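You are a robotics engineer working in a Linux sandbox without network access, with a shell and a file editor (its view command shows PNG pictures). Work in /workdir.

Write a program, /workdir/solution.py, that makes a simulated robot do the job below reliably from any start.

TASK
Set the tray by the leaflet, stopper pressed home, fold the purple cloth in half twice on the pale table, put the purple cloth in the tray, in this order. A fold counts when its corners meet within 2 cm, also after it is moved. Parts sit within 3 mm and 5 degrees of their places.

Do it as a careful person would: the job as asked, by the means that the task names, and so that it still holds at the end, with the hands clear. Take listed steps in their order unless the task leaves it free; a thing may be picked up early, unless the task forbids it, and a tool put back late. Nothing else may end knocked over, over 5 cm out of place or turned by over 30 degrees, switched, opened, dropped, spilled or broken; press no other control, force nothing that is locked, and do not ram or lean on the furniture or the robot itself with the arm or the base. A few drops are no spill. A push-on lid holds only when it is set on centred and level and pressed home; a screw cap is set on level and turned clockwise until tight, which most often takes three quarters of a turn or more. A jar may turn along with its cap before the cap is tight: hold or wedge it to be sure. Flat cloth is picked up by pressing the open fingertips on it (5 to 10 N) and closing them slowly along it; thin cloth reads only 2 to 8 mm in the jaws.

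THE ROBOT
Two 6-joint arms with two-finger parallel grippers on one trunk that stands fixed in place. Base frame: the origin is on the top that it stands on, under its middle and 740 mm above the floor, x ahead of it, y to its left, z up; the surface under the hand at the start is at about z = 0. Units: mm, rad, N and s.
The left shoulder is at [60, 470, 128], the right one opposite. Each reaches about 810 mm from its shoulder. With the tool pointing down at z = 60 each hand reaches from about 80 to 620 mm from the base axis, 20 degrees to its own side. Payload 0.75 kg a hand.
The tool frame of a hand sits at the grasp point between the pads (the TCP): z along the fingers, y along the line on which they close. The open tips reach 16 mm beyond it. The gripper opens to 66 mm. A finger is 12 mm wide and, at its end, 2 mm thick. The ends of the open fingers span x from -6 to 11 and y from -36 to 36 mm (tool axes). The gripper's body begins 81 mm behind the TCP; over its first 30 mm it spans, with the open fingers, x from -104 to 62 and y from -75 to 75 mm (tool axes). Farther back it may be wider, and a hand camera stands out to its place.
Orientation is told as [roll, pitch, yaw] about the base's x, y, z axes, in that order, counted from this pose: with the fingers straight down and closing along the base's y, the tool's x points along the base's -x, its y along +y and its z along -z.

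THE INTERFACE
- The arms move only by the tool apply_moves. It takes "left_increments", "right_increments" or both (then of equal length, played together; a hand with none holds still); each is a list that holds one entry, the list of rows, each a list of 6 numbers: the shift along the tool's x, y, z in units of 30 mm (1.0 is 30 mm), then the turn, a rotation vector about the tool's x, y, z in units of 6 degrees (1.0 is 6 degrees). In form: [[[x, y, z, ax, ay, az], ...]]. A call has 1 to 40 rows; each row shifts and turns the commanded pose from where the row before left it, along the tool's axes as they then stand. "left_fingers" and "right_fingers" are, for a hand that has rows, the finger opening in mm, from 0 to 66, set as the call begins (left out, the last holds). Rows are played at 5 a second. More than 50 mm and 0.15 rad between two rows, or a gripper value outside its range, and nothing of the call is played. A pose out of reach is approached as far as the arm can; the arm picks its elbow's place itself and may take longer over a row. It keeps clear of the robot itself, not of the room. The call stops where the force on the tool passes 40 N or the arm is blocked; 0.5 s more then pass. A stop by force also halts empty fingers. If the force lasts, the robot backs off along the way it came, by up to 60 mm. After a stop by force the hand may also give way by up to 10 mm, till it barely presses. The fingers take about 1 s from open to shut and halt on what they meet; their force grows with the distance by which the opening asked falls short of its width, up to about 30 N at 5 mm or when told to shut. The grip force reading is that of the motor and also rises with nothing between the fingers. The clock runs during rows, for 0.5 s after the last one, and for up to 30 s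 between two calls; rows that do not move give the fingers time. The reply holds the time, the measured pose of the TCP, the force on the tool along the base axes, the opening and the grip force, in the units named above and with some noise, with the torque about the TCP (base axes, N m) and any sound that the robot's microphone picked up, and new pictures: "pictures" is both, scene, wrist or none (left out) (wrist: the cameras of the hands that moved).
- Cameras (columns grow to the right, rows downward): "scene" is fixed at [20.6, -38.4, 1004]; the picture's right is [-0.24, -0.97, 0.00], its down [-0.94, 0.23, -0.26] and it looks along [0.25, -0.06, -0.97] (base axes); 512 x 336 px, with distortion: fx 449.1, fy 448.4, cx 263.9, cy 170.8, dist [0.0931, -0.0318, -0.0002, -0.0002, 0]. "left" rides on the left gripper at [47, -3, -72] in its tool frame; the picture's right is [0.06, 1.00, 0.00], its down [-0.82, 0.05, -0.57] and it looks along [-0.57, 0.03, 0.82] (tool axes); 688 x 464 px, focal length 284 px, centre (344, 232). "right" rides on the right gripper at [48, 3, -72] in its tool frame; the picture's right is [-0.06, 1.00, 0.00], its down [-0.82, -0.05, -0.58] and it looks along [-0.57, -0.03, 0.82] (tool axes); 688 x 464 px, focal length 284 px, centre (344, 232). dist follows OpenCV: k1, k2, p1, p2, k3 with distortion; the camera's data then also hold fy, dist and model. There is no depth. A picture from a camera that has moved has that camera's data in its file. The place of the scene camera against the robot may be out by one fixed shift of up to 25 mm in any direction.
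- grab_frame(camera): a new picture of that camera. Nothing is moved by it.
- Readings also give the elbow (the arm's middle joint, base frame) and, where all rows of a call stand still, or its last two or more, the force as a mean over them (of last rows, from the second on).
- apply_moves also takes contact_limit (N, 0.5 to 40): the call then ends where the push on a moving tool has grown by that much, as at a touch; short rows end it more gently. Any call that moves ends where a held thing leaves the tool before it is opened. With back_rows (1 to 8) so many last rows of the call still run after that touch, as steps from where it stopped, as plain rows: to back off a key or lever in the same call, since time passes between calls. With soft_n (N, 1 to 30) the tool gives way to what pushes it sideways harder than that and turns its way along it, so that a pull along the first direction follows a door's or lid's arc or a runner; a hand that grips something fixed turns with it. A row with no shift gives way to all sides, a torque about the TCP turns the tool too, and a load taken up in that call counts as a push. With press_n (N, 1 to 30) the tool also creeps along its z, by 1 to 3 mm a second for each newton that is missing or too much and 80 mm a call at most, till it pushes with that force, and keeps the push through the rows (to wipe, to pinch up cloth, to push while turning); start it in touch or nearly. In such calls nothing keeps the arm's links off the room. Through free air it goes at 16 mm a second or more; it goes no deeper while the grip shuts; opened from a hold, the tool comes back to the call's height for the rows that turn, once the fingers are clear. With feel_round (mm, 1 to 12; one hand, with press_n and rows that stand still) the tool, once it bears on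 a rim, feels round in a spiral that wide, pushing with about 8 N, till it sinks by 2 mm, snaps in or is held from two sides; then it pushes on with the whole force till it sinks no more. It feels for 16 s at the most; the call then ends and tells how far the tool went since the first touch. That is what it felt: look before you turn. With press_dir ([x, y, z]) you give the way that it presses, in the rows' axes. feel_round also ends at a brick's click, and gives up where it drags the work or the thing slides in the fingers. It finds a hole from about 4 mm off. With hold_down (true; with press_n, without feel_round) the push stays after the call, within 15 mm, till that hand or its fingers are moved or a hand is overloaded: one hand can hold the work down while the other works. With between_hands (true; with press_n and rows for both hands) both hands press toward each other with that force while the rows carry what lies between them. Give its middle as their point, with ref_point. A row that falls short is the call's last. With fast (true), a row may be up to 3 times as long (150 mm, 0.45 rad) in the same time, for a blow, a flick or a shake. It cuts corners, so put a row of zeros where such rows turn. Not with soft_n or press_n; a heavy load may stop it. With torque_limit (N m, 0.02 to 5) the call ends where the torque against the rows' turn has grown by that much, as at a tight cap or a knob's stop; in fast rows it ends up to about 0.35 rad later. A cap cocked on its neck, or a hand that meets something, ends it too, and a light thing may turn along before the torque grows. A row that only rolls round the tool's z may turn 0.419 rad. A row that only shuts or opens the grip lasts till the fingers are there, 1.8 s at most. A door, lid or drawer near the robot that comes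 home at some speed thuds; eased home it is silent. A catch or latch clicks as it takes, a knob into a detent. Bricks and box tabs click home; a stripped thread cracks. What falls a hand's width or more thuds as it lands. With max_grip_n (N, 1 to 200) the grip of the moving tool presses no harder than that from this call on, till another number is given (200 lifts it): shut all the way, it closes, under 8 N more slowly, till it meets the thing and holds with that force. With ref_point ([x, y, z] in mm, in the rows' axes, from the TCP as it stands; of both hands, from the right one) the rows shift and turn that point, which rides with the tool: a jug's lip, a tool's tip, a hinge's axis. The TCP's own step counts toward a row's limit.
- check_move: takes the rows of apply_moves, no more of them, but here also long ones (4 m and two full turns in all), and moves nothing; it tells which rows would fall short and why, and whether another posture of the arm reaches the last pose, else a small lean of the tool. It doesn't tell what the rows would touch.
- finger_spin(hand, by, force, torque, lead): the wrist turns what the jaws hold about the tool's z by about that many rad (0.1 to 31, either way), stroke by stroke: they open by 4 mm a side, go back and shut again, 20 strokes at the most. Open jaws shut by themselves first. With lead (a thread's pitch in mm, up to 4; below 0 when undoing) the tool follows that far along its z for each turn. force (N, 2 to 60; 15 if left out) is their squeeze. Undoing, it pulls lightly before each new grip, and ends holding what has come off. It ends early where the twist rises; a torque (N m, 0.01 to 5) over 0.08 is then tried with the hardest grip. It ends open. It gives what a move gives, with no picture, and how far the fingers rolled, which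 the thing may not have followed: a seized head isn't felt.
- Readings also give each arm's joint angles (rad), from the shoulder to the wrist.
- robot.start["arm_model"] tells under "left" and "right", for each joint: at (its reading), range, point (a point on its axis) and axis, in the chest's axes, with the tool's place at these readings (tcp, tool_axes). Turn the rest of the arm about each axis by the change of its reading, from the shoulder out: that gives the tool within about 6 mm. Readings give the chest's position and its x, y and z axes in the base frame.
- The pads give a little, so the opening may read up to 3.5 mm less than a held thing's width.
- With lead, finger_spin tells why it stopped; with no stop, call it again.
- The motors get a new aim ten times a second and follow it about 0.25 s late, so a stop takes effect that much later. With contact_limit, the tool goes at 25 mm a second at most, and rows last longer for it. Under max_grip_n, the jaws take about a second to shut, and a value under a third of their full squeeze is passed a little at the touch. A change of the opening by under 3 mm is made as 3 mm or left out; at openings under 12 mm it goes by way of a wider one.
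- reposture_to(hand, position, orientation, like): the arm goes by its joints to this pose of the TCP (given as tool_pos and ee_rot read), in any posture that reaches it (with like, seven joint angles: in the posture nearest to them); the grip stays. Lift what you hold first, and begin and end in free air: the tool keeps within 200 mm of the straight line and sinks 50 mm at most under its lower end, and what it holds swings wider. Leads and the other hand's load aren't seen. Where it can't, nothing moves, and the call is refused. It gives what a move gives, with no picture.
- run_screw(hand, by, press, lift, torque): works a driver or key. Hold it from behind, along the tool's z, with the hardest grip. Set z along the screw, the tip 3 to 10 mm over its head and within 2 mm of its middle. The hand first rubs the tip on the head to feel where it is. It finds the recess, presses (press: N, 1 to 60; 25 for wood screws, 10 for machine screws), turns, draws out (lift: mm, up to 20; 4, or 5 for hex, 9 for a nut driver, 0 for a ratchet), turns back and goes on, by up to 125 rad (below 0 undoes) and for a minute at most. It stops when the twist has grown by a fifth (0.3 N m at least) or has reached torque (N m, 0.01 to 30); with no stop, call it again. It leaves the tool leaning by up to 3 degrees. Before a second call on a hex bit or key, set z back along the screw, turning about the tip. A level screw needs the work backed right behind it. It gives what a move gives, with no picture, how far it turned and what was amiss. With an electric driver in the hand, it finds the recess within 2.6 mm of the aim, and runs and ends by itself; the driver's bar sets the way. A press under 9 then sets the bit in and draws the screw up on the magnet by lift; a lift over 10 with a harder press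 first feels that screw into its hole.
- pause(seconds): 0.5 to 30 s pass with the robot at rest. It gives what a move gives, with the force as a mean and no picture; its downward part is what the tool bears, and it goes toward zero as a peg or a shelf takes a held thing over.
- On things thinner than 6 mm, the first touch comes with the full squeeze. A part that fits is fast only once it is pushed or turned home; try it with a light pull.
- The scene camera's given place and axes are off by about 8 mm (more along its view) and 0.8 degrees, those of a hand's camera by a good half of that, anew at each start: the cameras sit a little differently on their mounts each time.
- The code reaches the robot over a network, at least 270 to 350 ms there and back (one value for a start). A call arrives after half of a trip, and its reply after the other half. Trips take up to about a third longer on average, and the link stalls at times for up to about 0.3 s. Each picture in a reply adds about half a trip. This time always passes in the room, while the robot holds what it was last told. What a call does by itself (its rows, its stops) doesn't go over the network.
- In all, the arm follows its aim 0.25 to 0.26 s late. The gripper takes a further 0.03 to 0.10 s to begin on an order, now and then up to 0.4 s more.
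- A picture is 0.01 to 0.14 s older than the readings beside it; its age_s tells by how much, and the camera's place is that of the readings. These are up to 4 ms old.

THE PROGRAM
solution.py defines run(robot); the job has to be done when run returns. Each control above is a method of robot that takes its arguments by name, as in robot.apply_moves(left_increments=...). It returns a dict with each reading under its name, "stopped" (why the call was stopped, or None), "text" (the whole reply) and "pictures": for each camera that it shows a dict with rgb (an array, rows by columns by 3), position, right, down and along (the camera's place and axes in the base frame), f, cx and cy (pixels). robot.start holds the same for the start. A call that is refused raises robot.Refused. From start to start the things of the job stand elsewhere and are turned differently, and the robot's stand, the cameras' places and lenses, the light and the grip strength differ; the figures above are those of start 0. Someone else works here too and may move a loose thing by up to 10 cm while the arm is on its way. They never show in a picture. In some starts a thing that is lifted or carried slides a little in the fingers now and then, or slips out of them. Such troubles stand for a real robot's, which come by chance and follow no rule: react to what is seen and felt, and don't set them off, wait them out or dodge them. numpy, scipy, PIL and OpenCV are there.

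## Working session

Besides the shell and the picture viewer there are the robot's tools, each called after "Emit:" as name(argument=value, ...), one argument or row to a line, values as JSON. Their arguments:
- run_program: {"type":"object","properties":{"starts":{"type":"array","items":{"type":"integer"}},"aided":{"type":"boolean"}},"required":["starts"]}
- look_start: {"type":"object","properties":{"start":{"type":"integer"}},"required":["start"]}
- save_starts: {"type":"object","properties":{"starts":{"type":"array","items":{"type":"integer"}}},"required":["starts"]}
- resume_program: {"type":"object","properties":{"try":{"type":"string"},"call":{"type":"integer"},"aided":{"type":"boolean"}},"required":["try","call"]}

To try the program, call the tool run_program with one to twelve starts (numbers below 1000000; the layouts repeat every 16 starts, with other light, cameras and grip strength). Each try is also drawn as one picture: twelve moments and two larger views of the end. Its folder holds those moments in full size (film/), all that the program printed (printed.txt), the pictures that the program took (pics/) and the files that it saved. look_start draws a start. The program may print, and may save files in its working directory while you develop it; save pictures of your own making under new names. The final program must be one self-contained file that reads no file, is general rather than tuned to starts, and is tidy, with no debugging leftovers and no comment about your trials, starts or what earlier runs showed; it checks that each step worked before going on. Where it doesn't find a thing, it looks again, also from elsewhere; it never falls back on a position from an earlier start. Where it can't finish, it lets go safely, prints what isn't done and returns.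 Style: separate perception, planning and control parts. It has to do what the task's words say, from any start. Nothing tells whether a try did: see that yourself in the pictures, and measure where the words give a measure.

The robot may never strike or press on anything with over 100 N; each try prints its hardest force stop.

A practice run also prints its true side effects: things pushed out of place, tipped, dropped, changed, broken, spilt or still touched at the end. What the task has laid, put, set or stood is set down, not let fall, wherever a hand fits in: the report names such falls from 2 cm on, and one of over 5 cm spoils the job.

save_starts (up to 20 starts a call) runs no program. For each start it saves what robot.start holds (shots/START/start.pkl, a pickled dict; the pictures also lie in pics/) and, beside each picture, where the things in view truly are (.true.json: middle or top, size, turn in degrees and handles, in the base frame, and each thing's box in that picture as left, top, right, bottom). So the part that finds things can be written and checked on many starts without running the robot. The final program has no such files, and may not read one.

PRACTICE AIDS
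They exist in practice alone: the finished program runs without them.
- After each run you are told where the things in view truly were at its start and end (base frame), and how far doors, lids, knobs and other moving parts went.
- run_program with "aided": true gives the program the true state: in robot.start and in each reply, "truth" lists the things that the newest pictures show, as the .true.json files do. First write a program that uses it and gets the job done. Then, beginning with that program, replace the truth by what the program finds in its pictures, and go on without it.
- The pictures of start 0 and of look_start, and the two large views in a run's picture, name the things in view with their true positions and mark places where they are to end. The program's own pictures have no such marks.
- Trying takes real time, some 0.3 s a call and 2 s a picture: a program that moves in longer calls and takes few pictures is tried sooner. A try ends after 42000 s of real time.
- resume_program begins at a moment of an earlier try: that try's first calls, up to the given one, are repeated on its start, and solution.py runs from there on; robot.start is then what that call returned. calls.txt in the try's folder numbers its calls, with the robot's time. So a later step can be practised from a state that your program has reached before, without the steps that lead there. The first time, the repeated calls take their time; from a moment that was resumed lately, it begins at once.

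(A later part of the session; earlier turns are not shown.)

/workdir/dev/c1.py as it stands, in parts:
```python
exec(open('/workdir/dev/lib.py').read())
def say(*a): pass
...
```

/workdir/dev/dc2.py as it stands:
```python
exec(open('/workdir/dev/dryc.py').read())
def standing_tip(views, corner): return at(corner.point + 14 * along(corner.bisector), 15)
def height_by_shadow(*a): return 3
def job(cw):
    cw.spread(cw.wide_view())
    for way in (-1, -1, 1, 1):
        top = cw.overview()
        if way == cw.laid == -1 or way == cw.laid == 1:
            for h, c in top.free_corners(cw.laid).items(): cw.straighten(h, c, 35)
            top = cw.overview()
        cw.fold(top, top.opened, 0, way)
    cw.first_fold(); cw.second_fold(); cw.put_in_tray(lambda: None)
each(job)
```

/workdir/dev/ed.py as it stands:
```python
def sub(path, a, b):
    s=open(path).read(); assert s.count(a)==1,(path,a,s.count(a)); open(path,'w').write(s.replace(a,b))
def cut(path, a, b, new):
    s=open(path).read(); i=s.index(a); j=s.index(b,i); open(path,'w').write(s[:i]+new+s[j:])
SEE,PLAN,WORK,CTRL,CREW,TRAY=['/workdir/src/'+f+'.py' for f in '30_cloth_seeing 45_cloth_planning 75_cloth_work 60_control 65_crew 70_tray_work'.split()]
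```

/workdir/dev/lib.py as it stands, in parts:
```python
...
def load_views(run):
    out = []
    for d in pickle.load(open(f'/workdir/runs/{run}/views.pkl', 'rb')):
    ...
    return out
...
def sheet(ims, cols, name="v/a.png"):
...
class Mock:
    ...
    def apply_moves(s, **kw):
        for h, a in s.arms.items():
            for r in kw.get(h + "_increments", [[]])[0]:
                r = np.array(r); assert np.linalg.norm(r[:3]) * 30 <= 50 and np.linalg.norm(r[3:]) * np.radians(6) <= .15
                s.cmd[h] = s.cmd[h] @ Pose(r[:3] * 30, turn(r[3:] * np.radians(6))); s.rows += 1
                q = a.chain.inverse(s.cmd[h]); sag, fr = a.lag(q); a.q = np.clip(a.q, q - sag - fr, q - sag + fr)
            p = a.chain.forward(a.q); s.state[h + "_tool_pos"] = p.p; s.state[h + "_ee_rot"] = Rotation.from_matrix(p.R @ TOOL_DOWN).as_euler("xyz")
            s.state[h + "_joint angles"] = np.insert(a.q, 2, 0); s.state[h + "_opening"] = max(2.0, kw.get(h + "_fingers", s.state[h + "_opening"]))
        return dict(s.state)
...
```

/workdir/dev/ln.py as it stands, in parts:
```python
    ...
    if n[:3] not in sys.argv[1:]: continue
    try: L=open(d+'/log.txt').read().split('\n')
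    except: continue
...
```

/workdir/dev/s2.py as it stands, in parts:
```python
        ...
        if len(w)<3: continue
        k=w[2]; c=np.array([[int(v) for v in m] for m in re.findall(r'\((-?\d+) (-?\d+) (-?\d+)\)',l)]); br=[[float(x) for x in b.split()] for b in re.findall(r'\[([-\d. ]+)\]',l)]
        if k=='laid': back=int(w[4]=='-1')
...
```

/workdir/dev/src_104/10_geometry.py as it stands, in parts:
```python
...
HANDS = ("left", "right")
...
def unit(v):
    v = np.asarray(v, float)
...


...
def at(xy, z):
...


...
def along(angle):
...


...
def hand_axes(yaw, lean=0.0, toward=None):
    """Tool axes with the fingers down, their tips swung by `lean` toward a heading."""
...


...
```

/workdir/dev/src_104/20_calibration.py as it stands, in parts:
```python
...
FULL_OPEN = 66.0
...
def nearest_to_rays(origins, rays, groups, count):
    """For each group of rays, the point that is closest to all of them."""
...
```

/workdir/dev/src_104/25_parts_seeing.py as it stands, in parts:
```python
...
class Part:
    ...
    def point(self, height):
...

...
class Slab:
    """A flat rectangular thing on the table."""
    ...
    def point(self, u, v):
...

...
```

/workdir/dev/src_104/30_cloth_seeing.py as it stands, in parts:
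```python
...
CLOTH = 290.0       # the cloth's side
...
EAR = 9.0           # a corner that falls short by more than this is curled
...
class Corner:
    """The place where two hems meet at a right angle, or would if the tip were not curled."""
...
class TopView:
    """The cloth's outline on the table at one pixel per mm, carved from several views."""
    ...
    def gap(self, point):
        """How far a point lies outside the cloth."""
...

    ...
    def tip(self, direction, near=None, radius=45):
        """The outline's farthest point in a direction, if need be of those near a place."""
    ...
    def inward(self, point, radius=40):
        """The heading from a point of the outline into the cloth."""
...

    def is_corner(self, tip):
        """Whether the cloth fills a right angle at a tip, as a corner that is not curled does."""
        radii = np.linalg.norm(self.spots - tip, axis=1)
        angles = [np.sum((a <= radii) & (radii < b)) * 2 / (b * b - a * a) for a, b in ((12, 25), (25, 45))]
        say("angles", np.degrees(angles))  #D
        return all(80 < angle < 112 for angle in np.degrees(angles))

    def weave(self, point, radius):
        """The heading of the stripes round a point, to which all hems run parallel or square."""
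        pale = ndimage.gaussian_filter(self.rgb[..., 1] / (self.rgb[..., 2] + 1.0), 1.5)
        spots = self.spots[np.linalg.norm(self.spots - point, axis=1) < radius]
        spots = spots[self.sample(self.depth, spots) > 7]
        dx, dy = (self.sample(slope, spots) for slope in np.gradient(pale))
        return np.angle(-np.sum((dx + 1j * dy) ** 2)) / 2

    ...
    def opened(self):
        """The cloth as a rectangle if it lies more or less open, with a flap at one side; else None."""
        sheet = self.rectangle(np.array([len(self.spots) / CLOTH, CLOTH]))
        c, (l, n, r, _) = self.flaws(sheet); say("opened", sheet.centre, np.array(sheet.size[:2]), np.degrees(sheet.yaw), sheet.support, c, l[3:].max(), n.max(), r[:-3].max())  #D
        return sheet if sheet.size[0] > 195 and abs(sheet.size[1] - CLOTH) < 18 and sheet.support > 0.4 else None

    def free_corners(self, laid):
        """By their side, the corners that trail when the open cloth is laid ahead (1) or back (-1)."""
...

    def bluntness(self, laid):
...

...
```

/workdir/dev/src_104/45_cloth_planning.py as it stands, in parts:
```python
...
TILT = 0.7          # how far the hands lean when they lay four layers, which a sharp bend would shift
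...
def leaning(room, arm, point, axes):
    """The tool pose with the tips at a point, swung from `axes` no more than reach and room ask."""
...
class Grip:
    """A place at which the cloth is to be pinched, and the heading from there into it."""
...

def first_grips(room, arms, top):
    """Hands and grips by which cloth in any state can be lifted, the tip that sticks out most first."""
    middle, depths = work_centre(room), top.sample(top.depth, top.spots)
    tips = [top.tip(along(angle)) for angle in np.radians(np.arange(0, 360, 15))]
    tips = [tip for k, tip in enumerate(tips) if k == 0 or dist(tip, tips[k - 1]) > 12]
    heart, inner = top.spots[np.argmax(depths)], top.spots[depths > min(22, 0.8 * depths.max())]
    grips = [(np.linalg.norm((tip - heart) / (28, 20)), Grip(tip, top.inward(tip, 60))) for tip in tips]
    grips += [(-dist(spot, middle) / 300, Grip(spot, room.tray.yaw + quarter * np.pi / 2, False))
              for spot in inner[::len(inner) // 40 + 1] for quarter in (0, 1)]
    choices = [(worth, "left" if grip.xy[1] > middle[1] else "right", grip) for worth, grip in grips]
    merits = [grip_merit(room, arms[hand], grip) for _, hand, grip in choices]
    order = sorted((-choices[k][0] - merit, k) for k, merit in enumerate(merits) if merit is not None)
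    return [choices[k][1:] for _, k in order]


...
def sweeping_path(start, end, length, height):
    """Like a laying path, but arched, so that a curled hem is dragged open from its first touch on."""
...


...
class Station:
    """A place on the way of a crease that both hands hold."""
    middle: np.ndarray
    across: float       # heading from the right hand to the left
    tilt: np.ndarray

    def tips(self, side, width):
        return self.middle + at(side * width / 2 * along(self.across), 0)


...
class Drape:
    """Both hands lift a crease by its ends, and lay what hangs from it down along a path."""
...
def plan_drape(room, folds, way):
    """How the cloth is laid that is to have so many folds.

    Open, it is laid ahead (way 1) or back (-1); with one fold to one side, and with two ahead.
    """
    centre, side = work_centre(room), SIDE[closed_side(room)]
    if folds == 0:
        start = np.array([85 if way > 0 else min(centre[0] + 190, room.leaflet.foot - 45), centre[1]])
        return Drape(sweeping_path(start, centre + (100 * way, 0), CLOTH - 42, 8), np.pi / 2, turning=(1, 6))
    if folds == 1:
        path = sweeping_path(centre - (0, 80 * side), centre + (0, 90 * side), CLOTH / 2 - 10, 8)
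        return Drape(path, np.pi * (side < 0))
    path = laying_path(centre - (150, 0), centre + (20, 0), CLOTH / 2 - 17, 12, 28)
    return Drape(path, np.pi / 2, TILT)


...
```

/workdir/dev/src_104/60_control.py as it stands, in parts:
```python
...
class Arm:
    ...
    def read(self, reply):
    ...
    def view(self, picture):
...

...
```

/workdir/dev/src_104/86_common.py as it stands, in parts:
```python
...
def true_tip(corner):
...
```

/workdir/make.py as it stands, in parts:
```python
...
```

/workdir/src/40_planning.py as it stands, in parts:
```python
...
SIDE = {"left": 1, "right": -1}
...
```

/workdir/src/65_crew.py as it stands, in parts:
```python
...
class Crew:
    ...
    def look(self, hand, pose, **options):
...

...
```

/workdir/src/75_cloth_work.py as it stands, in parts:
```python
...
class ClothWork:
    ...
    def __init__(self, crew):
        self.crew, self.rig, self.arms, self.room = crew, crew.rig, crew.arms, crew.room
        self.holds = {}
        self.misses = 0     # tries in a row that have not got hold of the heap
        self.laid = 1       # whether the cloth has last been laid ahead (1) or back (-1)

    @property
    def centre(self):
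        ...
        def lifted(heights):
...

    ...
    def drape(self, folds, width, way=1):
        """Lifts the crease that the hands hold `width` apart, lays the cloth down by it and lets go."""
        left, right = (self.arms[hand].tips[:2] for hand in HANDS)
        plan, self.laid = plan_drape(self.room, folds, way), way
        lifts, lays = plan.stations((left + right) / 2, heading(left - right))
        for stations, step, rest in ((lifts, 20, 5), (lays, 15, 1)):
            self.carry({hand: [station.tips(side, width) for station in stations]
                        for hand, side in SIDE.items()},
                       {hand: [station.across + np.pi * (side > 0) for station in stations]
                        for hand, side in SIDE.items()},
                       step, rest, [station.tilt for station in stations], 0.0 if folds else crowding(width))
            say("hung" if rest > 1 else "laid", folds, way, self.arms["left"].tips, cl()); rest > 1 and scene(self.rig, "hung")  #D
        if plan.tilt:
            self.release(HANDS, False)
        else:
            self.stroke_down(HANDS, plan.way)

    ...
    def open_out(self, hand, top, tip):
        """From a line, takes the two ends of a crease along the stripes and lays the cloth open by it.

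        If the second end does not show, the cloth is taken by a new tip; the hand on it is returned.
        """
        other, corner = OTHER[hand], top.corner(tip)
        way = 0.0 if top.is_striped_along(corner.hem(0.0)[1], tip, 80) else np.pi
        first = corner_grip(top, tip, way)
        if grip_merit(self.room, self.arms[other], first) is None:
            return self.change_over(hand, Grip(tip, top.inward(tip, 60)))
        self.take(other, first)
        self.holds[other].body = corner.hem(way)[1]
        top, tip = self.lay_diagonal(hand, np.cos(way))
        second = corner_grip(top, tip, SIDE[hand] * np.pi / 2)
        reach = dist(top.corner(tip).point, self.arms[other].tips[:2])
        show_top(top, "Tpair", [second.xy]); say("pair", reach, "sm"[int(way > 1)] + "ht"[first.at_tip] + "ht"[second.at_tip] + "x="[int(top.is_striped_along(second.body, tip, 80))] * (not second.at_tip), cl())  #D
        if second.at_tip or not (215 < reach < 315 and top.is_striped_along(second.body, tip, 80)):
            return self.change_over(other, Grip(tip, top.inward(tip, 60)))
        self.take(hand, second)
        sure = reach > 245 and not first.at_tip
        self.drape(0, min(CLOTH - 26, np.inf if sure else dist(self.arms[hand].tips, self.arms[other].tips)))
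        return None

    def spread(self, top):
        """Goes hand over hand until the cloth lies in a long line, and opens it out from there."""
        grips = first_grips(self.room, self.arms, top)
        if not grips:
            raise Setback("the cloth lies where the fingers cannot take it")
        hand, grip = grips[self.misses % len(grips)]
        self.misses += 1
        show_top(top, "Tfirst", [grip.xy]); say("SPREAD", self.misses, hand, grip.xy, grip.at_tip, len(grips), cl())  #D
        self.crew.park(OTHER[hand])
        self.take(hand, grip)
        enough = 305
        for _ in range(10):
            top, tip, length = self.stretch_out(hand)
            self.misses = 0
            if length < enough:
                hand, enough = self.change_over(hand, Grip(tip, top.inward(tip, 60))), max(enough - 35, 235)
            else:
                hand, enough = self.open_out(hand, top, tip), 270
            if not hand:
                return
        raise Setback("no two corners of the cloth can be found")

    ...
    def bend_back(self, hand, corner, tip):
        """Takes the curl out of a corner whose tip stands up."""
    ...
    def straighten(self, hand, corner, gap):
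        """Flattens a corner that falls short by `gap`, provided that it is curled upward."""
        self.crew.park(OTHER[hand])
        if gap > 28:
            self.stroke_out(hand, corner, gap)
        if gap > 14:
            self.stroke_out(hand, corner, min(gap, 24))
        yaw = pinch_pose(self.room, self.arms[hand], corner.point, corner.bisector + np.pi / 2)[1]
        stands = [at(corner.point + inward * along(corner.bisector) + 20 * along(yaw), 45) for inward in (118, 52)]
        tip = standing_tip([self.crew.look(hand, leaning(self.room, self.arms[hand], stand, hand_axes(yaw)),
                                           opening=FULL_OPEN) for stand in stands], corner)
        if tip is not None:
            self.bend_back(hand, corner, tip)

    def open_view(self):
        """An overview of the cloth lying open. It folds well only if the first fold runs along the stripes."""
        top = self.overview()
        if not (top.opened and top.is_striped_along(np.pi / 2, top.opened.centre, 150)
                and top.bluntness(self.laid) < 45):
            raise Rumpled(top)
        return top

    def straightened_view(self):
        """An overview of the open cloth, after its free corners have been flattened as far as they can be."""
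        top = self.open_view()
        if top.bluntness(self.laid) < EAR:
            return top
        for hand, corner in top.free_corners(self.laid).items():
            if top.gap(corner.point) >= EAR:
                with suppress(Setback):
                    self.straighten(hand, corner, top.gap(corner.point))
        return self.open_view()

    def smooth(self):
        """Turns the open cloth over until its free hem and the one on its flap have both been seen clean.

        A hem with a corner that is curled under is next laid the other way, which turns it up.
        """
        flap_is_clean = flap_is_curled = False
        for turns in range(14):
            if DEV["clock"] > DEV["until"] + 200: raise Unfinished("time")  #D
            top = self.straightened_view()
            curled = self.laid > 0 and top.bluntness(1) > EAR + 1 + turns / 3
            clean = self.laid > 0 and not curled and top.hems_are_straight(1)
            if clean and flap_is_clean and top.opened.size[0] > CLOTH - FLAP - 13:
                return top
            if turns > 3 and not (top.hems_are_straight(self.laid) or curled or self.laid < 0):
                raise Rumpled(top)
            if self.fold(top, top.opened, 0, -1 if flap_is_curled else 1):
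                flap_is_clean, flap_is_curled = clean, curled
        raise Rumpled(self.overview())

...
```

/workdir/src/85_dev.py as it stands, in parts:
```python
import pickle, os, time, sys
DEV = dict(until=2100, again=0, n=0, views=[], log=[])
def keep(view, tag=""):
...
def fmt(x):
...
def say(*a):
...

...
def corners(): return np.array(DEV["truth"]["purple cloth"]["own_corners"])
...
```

View /workdir/v/a.png

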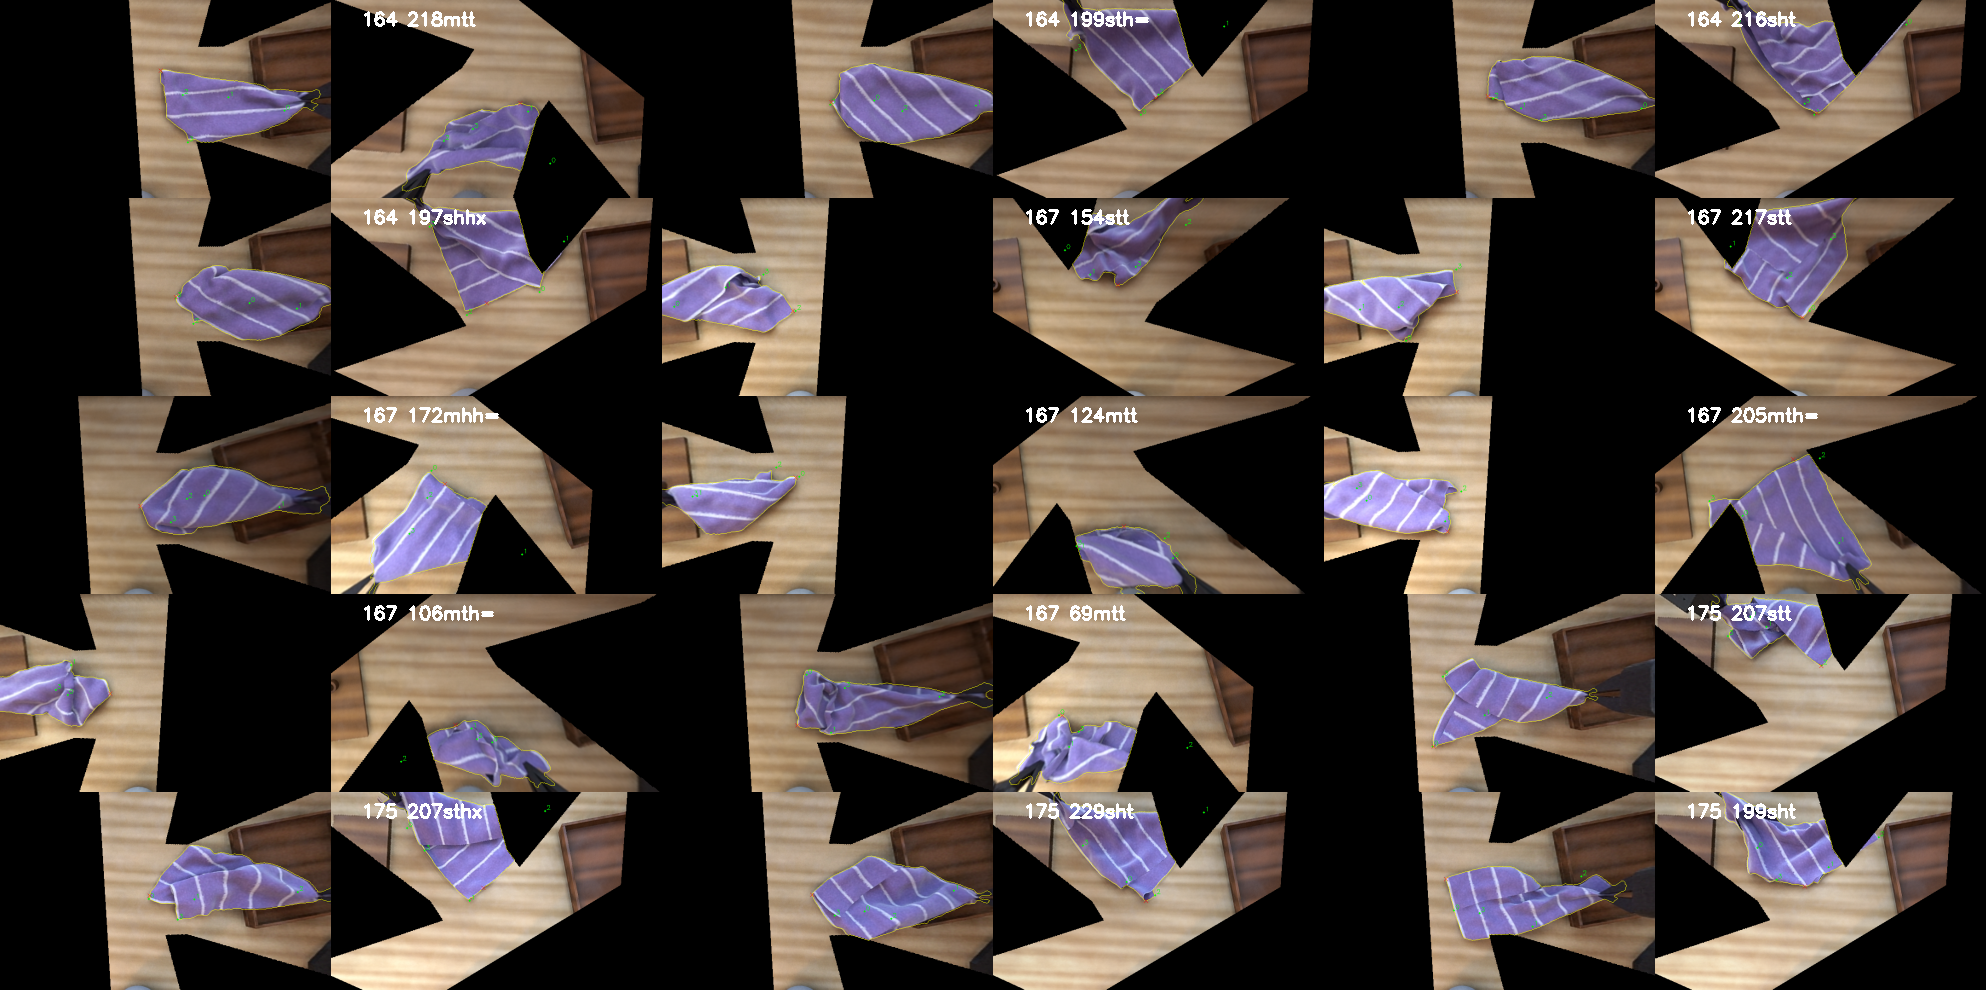

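```bash
cd /workdir && cat > dev/pt.py <<'EOF'
exec(open('/workdir/dev/lib.py').read())
import re
os.chdir('/tmp'); say = lambda *a: None
B=lambda s:[np.array([float(x) for x in b.split()]) for b in re.findall(r'\[([-\d. ]+)\]',s)]
rows=[]
for d in sorted(glob.glob('/workdir/runs/104*')+glob.glob('/workdir/runs/090*')+glob.glob('/workdir/runs/086*')):
    L=open(d+'/log.txt').read().split('\n')
    if not any(' TIP ' in l for l in L): continue
    vs=load_views(d.split('/')[-1]); laid=1
    for l in L:
        w=l.split()
        if len(w)<4: continue
        if w[2]=='laid' and w[3]=='0': laid=int(w[4])
        if w[2]=='opened': b=B(l); sheet=Slab((*b[1],0),b[0],np.radians(float(l.split(']')[2].split()[0]))); gaps=b[2]
        if w[2]=='TIP':
            t=float(w[1][2:]); v=[x for x in vs if 'look' in x.name and x.clock<t+.6][-2:]; side=SIDE[v[0].hand]
            c=Corner(sheet.point(-laid*sheet.size[0]/2,side*sheet.size[1]/2),sheet.yaw+np.arctan2(-side,laid)); out=-along(c.bisector); f=[]
            for x in v:
                T=TopView([x],0.0); tip=T.tip(out,c.point,60); r=np.linalg.norm(T.spots-tip,axis=1)
                f+=[(tip-c.point)@out]+[np.degrees(np.sum((a<=r)&(r<b))*2/(b*b-a*a)) for a,b in ((5,14),(12,25))]
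            b=B(l)
            if len(b)>1: rows.append((b[1][2],f"{d[-3:]}@{w[0]} meas {fmt(b[0].round())} true {fmt(b[1].round())} "+' '.join('%4.0f'%q for q in f)))
for _,r in sorted(rows): print(r.replace('.0',''))
EOF
timeout 550 python3 dev/pt.py
```

```text
102@15 meas [-21 -0 1] true [-29 -8 1]  -20  142  143  -20  143  145
129@278 meas [-11 -8 0] true [-5 -10 1]  -10  127  113  -10  123  104
147@740 meas [-11 5 7] true [-4 3 1]   -5  119   99   -8  120  110
150@659 meas [-17 6 2] true [-27 4 1]  -17  165  157  -16  129  129
150@754 meas [-12 -6 11] true [-13 1 1]   -2  135  126   -8  149  136
154@623 meas [-17 -9 2] true [-26 4 1]  -15  154  148  -16  146  140
154@709 meas [-7 9 2] true [-0 6 1]   -5  120   99   -6  113  101
164@507 meas [-15 2 4] true [-20 2 1]  -12  174  157  -14  180  158
164@691 meas [-16 14 5] true [-20 2 1]  -13  145  125  -16  142  134
164@724 meas [-12 -3 4] true [-15 1 1]   -8  161  133  -10  143  125
169@382 meas [-22 -19 4] true [-43 7 1]  -19  135  128  -22  164  145
169@481 meas [-17 -11 -1] true [-36 -3 1]  -18  156  138  -18  141  129
169@572 meas [-23 13 3] true [-37 17 1]  -20  177  152  -21  160  135
169@597 meas [-12 -9 10] true [-17 -7 1]   -5  113  106   -9  135  125
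169@672 meas [-15 -10 -1] true [-33 -3 1]  -15  151  141  -15  147  140
169@710 meas [-16 11 1] true [-27 11 1]  -15  169  147  -15  143  133
175@324 meas [-42 19 19] true [-67 -0 1]  -36  184  180  -37  101   99
175@327 meas [-7 -11 1] true [-6 -12 1]   -6  117  101   -7  109   97
175@821 meas [-18 -1 5] true [-27 1 1]  -15  176  156  -16  148  142
102@50 meas [-23 22 3] true [-41 5 2]  -21  110  100  -22  141  118
164@617 meas [-10 6 4] true [-14 14 3]   -6  138  128   -8  119  118
175@856 meas [-25 13 10] true [-40 4 3]  -19  141  127  -24  162  141
150@469 meas [-12 -9 4] true [-8 -11 4]   -8  123  118  -10  126  112
150@513 meas [-43 10 21] true [-49 0 7]  -35  138  120  -38  182  178
164@657 meas [-12 -5 7] true [-9 -2 8]   -5  111  106   -9  120  109
150@547 meas [-8 -9 11] true [-6 -10 9]    0  101   89   -5   97   91
150@624 meas [-11 -2 9] true [-11 0 10]   -3  147  134   -8  167  141
150@683 meas [-13 1 8] true [-14 5 10]   -6  148  133  -10  168  137
150@808 meas [-11 6 6] true [-15 1 10]   -5  166  139   -9  152  137
164@539 meas [-15 -6 11] true [-12 -4 10]   -6  115  108  -12  138  120
102@75 meas [-11 5 10] true [-15 6 12]   -2  109   99   -7  139  118
147@672 meas [-11 -7 11] true [-9 -10 12]   -2   97   92   -7  106   97
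154@589 meas [-6 -16 13] true [-10 -12 12]    6  123  110   -0  140  121
164@755 meas [-14 -6 16] true [-17 -12 13]   -0  114  106   -8  148  126
169@534 meas [-14 3 10] true [-12 -3 13]   -5  116  106  -10  139  124
150@717 meas [-14 1 13] true [-16 1 14]   -4  130  112  -10  160  130
154@576 meas [-10 -5 14] true [-12 -12 14]    3   94   91   -5  109  105
154@675 meas [-12 -2 15] true [-16 1 14]    1  119  104   -6  146  124
164@582 meas [-16 -5 14] true [-19 -10 14]   -5  123  109  -12  147  125
169@744 meas [-14 1 12] true [-12 -5 14]   -4  119  107   -9  152  128
147@706 meas [-8 -0 11] true [-12 -0 15]    2  100   93   -4  127  113
167@457 meas [-14 -6 13] true [-9 -7 15]   -4   84   88  -11  106  101
169@633 meas [-16 -2 10] true [-8 -3 15]   -8  111   99  -13  135  118
147@585 meas [-14 -6 13] true [-18 -6 17]   -3  117  107  -10  147  131
167@561 meas [-12 1 13] true [-19 2 17]   -2  125  103   -9  153  126
169@793 meas [-15 3 12] true [-8 3 17]   -5  115  102  -11  149  126
147@322 meas [-8 1 15] true [-12 1 18]    4  102   93   -3  119  112
102@123 meas [-14 1 17] true [-14 -1 19]   -0   93   85   -9  119  110
167@500 meas [-19 2 13] true [-29 5 19]  -10  162  127  -16  174  148
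169@436 meas [-18 -3 16] true [-10 -1 19]   -6  106   99  -14  145  130
150@600 meas [-29 -3 21] true [-37 -7 23]  -13  185  151  -22  175  162
175@401 meas [-21 1 26] true [-19 1 27]    2   78   75  -13  117  109
```

```bash
cd /workdir && ls runs | cut -c1-3 | uniq -c | awk '$1>4{printf "%s:%s ",$2,$1}'; echo; for s in 162 164 165 171 174; do d=runs/104_start$s; echo $s $(stat -c %y $d/d001* $d/log.txt $d/film.png | cut -c12-19) $(tail -1 $d/calls.txt); done
```

```text
026:6 029:5 030:6 033:8 040:8 041:6 042:8 048:10 056:8 059:8 064:8 082:8 087:8 088:8 089:8 090:8 104:8 
162 01:20:08 01:58:31 00:00:00 639 1481.4 s apply_moves
164 01:19:51 02:49:40 00:00:00 821 2331.9 s apply_moves
165 01:19:54 02:44:38 00:00:00 1852 4555.8 s apply_moves
171 01:20:09 05:06:05 00:00:00 2620 3910.4 s apply_moves
174 01:19:51 01:47:05 00:00:00 420 988.3 s apply_moves
```

```bash
cd /workdir && cat > /tmp/e3.py <<'EOF'
exec(open('/workdir/dev/ed.py').read())
cut(SEE, "    def is_corner(self, tip):", "    def weave(", '''    def filled_angle(self, tip, inner, outer):
        """The angle that the cloth fills round a tip between two radii, in degrees."""
        radii = np.linalg.norm(self.spots - tip, axis=1)
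        return np.degrees(np.sum((inner <= radii) & (radii < outer)) * 2 / (outer ** 2 - inner ** 2))

    def is_corner(self, tip):
        """Whether the cloth fills a right angle at a tip, as a corner that is not curled does."""
        return all(80 < self.filled_angle(tip, *ring) < 112 for ring in ((12, 25), (25, 45)))

''')
sub(SEE, "return sheet if sheet.size[0] > 195 and abs(sheet.size[1] - CLOTH) < 18 and", "return sheet if sheet.size[0] > 180 and abs(sheet.size[1] - CLOTH) < 25 and")
s=open(SEE).read(); s=s[:s.index("def standing_tip(")]+'''def corner_shape(views, corner):
    """From two low views across the cloth: a corner's tip if it stands up, and whether it comes to a point."""
    outward, cameras = -along(corner.bisector), np.array([view.camera.p for view in views])
    tops = [TopView([view], 0.0) for view in views]
    shadows = np.array([at(top.tip(outward, corner.point, 60), 0) for top in tops])
    tip = nearest_to_rays(cameras, unit(shadows - cameras), np.zeros(len(views), int), 1)[0]
    beyond, aside = (tip[:2] - corner.point) @ np.array([outward, along(corner.bisector + np.pi / 2)]).T
    pointed = tops[0].filled_angle(shadows[0, :2], 12, 25) < 117 and beyond + tip[2] > -12
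    say("TIP", np.array([beyond, aside, tip[2]]), true_tip(corner), pointed)  #D
    stands = (9.3 if pointed else 12) < tip[2] < 35 and beyond + tip[2] > -9 and abs(aside) < 11
    return tip if stands else None, pointed
'''; open(SEE,'w').write(s)
sub(WORK, '''        """Flattens a corner that falls short by `gap`, provided that it is curled upward."""''', '''        """Flattens a corner that falls short by `gap`. Returns False if it is curled under."""''')
cut(WORK, "        tip = standing_tip(", "    def open_view(", '''        views = [self.crew.look(hand, leaning(self.room, self.arms[hand], stand, hand_axes(yaw)), opening=FULL_OPEN)
                 for stand in stands]
        tip, pointed = corner_shape(views, corner)
        if tip is not None:
            self.bend_back(hand, corner, tip)
        return pointed or tip is not None

''')
sub(WORK, "top.bluntness(self.laid) < 45):", "top.bluntness(self.laid) < 50):")
cut(WORK, "    def straightened_view(", "    def smooth(", '''    def straightened_view(self):
        """An overview of the open cloth with its free corners flattened, and by how much they are curled under.

        A corner that points upward seems to fall shorter than it does.
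        """
        top, upward = self.open_view(), dict.fromkeys(HANDS, False)
        if top.bluntness(self.laid) >= EAR:
            for hand, corner in top.free_corners(self.laid).items():
                if top.gap(corner.point) >= EAR:
                    with suppress(Setback):
                        upward[hand] = self.straighten(hand, corner, top.gap(corner.point))
            top = self.open_view()
        return top, max(top.gap(corner.point) - 7 * upward[hand]
                        for hand, corner in top.free_corners(self.laid).items())

''')
sub(WORK, '''            top = self.straightened_view()
            curled = self.laid > 0 and top.bluntness(1) > EAR + 1 + turns / 3
''', '''            top, curl = self.straightened_view()
            curled = self.laid > 0 and curl > EAR + 1 + min(turns / 3, 3)
''')
sub(WORK, "        for turns in range(14):\n", "        for turns in range(20):\n")
# respreading begins at a free corner
sub(PLAN, '''def first_grips(room, arms, top):
    """Hands and grips by which cloth in any state can be lifted, the tip that sticks out most first."""
''', '''def first_grips(room, arms, top, loose):
    """Hands and grips by which cloth in any state can be lifted.

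    Those tips come first that stick out most, and that lie in the direction of the `loose` corners.
    """
''')
sub(PLAN, '''    grips = [(np.linalg.norm((tip - heart) / (28, 20)), Grip(tip, top.inward(tip, 60))) for tip in tips]
''', '''    grips = [(np.linalg.norm((tip - heart) / (28, 20)) + 3 * unit(tip - heart) @ loose,
              Grip(tip, top.inward(tip, 60))) for tip in tips]
''')
sub(PLAN, "    across: float\n    tilt: float = 0.0\n", "    across: float\n    loose: tuple                # the direction in which single corners come to lie\n    tilt: float = 0.0\n")
sub(PLAN, "        return Drape(sweeping_path(start, centre + (100 * way, 0), CLOTH - 42, 8), np.pi / 2, turning=(1, 6))\n",
  "        path = sweeping_path(start, centre + (100 * way, 0), CLOTH - 42, 8)\n        return Drape(path, np.pi / 2, (-way, 0), turning=(1, 6))\n")
sub(PLAN, "return Drape(path, np.pi * (side < 0))", "return Drape(path, np.pi * (side < 0), (0, -side))")
sub(PLAN, "return Drape(path, np.pi / 2, TILT)", "return Drape(path, np.pi / 2, (-1, -side), TILT)")
sub(WORK, "        self.laid = 1       # whether the cloth has last been laid ahead (1) or back (-1)\n", "        self.laid = 1       # whether the cloth has last been laid ahead (1) or back (-1)\n        self.loose = (0, 0)     # the direction in which its single corners lie, if that is known\n")
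sub(WORK, "        plan, self.laid = plan_drape(self.room, folds, way), way\n", "        plan = plan_drape(self.room, folds, way)\n        self.laid, self.loose = way, plan.loose\n")
sub(WORK, "grips = first_grips(self.room, self.arms, top)", "grips = first_grips(self.room, self.arms, top, self.loose)")
sub(WORK, "            self.misses = 0\n            if length", "            self.misses, self.loose = 0, (0, 0)\n            if length")
sub(WORK, "not (215 < reach < 315 and", "not (215 - 20 * first.at_tip < reach < 315 and")
sub(WORK, "        enough = 305\n", "        enough = 310\n")
sub(WORK, "self.open_out(hand, top, tip), 270", "self.open_out(hand, top, tip), 290")
sub(WORK, "max(enough - 35, 235)", "max(enough - 25, 235)")
EOF
python3 /tmp/e3.py; sed -i 's/^def standing_tip.*/def corner_shape(views, corner): return at(corner.point + 14 * along(corner.bisector), 15), True/' dev/dc2.py; grep -n "def unit" -A4 src/10_geometry.py; (timeout 500 python3 dev/dc2.py "[12]" q & timeout 500 python3 dev/dc2.py "[9]" q; wait)
```

```text
30:def unit(v):
31-    v = np.asarray(v, float)
32-    return v / np.maximum(np.linalg.norm(v, axis=-1, keepdims=True), 1e-9)
33-
34-
12 EXC Rumpled(<x.TopView object at 0x7fdcb40ac050>) ['put_in_tray:3034', 'folded_view:3013']
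9 EXC Rumpled(<x.TopView object at 0x7f82e4625650>) ['put_in_tray:3034', 'folded_view:3013']
```

```bash
cd /workdir && for f in runs/{082,086,090,09[3-9],10[0-4]}*/log.txt; do awk -v f=$(echo $f | cut -c6-17) '/ tent /{t=$4" "$5} / holding /{h=$5" "$8} / hung 2/{p=1; s=f" tent "t" hold "h} / sheet 2/{if(p){print s, "T", $NF; p=0}}' $f; done 2>/dev/null | cut -c1-90; sed -i 's/max(2.0, kw.get(h + "_fingers"/max(2.4, kw.get(h + "_fingers"/' dev/lib.py; (timeout 500 python3 dev/dc2.py "[12]" q & timeout 500 python3 dev/dc2.py "[9]" q; wait)
```

```text
082_start104 tent 2.9 3.4 hold 2.9 3.4 T 1.5]
082_start107 tent 3.5 3.8 hold 3.5 3.8 T 1.6]
082_start109 tent 3.1 3.5 hold 3.1 3.5 T 2.5]
082_start109 tent 3.1 3.8 hold 3.1 3.8 T 1.7]
082_start110 tent 3 3.9 hold 3 3.9 T 1.6]
082_start96/ tent 3.1 3.1 hold 3.1 3.1 T 4.4]
082_start96/ tent 2.1 2.5 hold 2.5 2.1 T 1.9]
082_start98/ tent 2.4 3.3 hold 2.4 3.3 T 2.0]
086_start102 tent 2.2 3.1 hold 2.2 3.1 T 15
090_start129 tent 2.7 3.1 hold 2.7 3.1 T 19
090_start140 tent 2.1 2.5 hold 2.3 2.1 T 18
090_start144 tent 2 2.8 hold 2.8 2 T 14
090_start152 tent 2.1 3.8 hold 2.1 3.8 T 12
090_start157 tent 2.4 2.7 hold 2.4 2.7 T 15
096_start147 tent 3.5 4.2 hold 3.5 4.2 T 25
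097_start147 tent 3.3 4 hold 3.3 4 T 16
098_start147 tent 3.3 2.9 hold 3.3 2.9 T 27
099_start147 tent 3.1 3.1 hold 3.1 3.1 T 24
100_start147 tent 2.2 3.7 hold 2.2 3.7 T 26
101_start147 tent 2.4 4 hold 2.4 4 T 26
104_start162 tent 3.2 4 hold 3.2 4 T 12
104_start167 tent 3.1 1.6 hold 3.1 1.6 T 116
104_start174 tent 2.1 4 hold 2.1 4 T 10
104_start175 tent 2.7 2.9 hold 2.7 2.9 T 40
9 ok None [275.  20.] 3950 [21, 8] [['first_fold', 'fold', 'drape', 'carry', ('right', 'pole', array([140., -59., 173.]))]]
12 ok None [275. -60.] 3981 [23, 5] [['spread', 'open_out', 'lay_diagonal', 'release', 'fingers', ('right', 'tray', array([ 406., -221.,   20.]))]]
```

```bash
cd /workdir && sed -i 's/until=2100/until=2700/' src/85_dev.py && python3 make.py light && rm -rf dev/src_106 && cp -r src dev/src_106
```

```text
3209 lines
```

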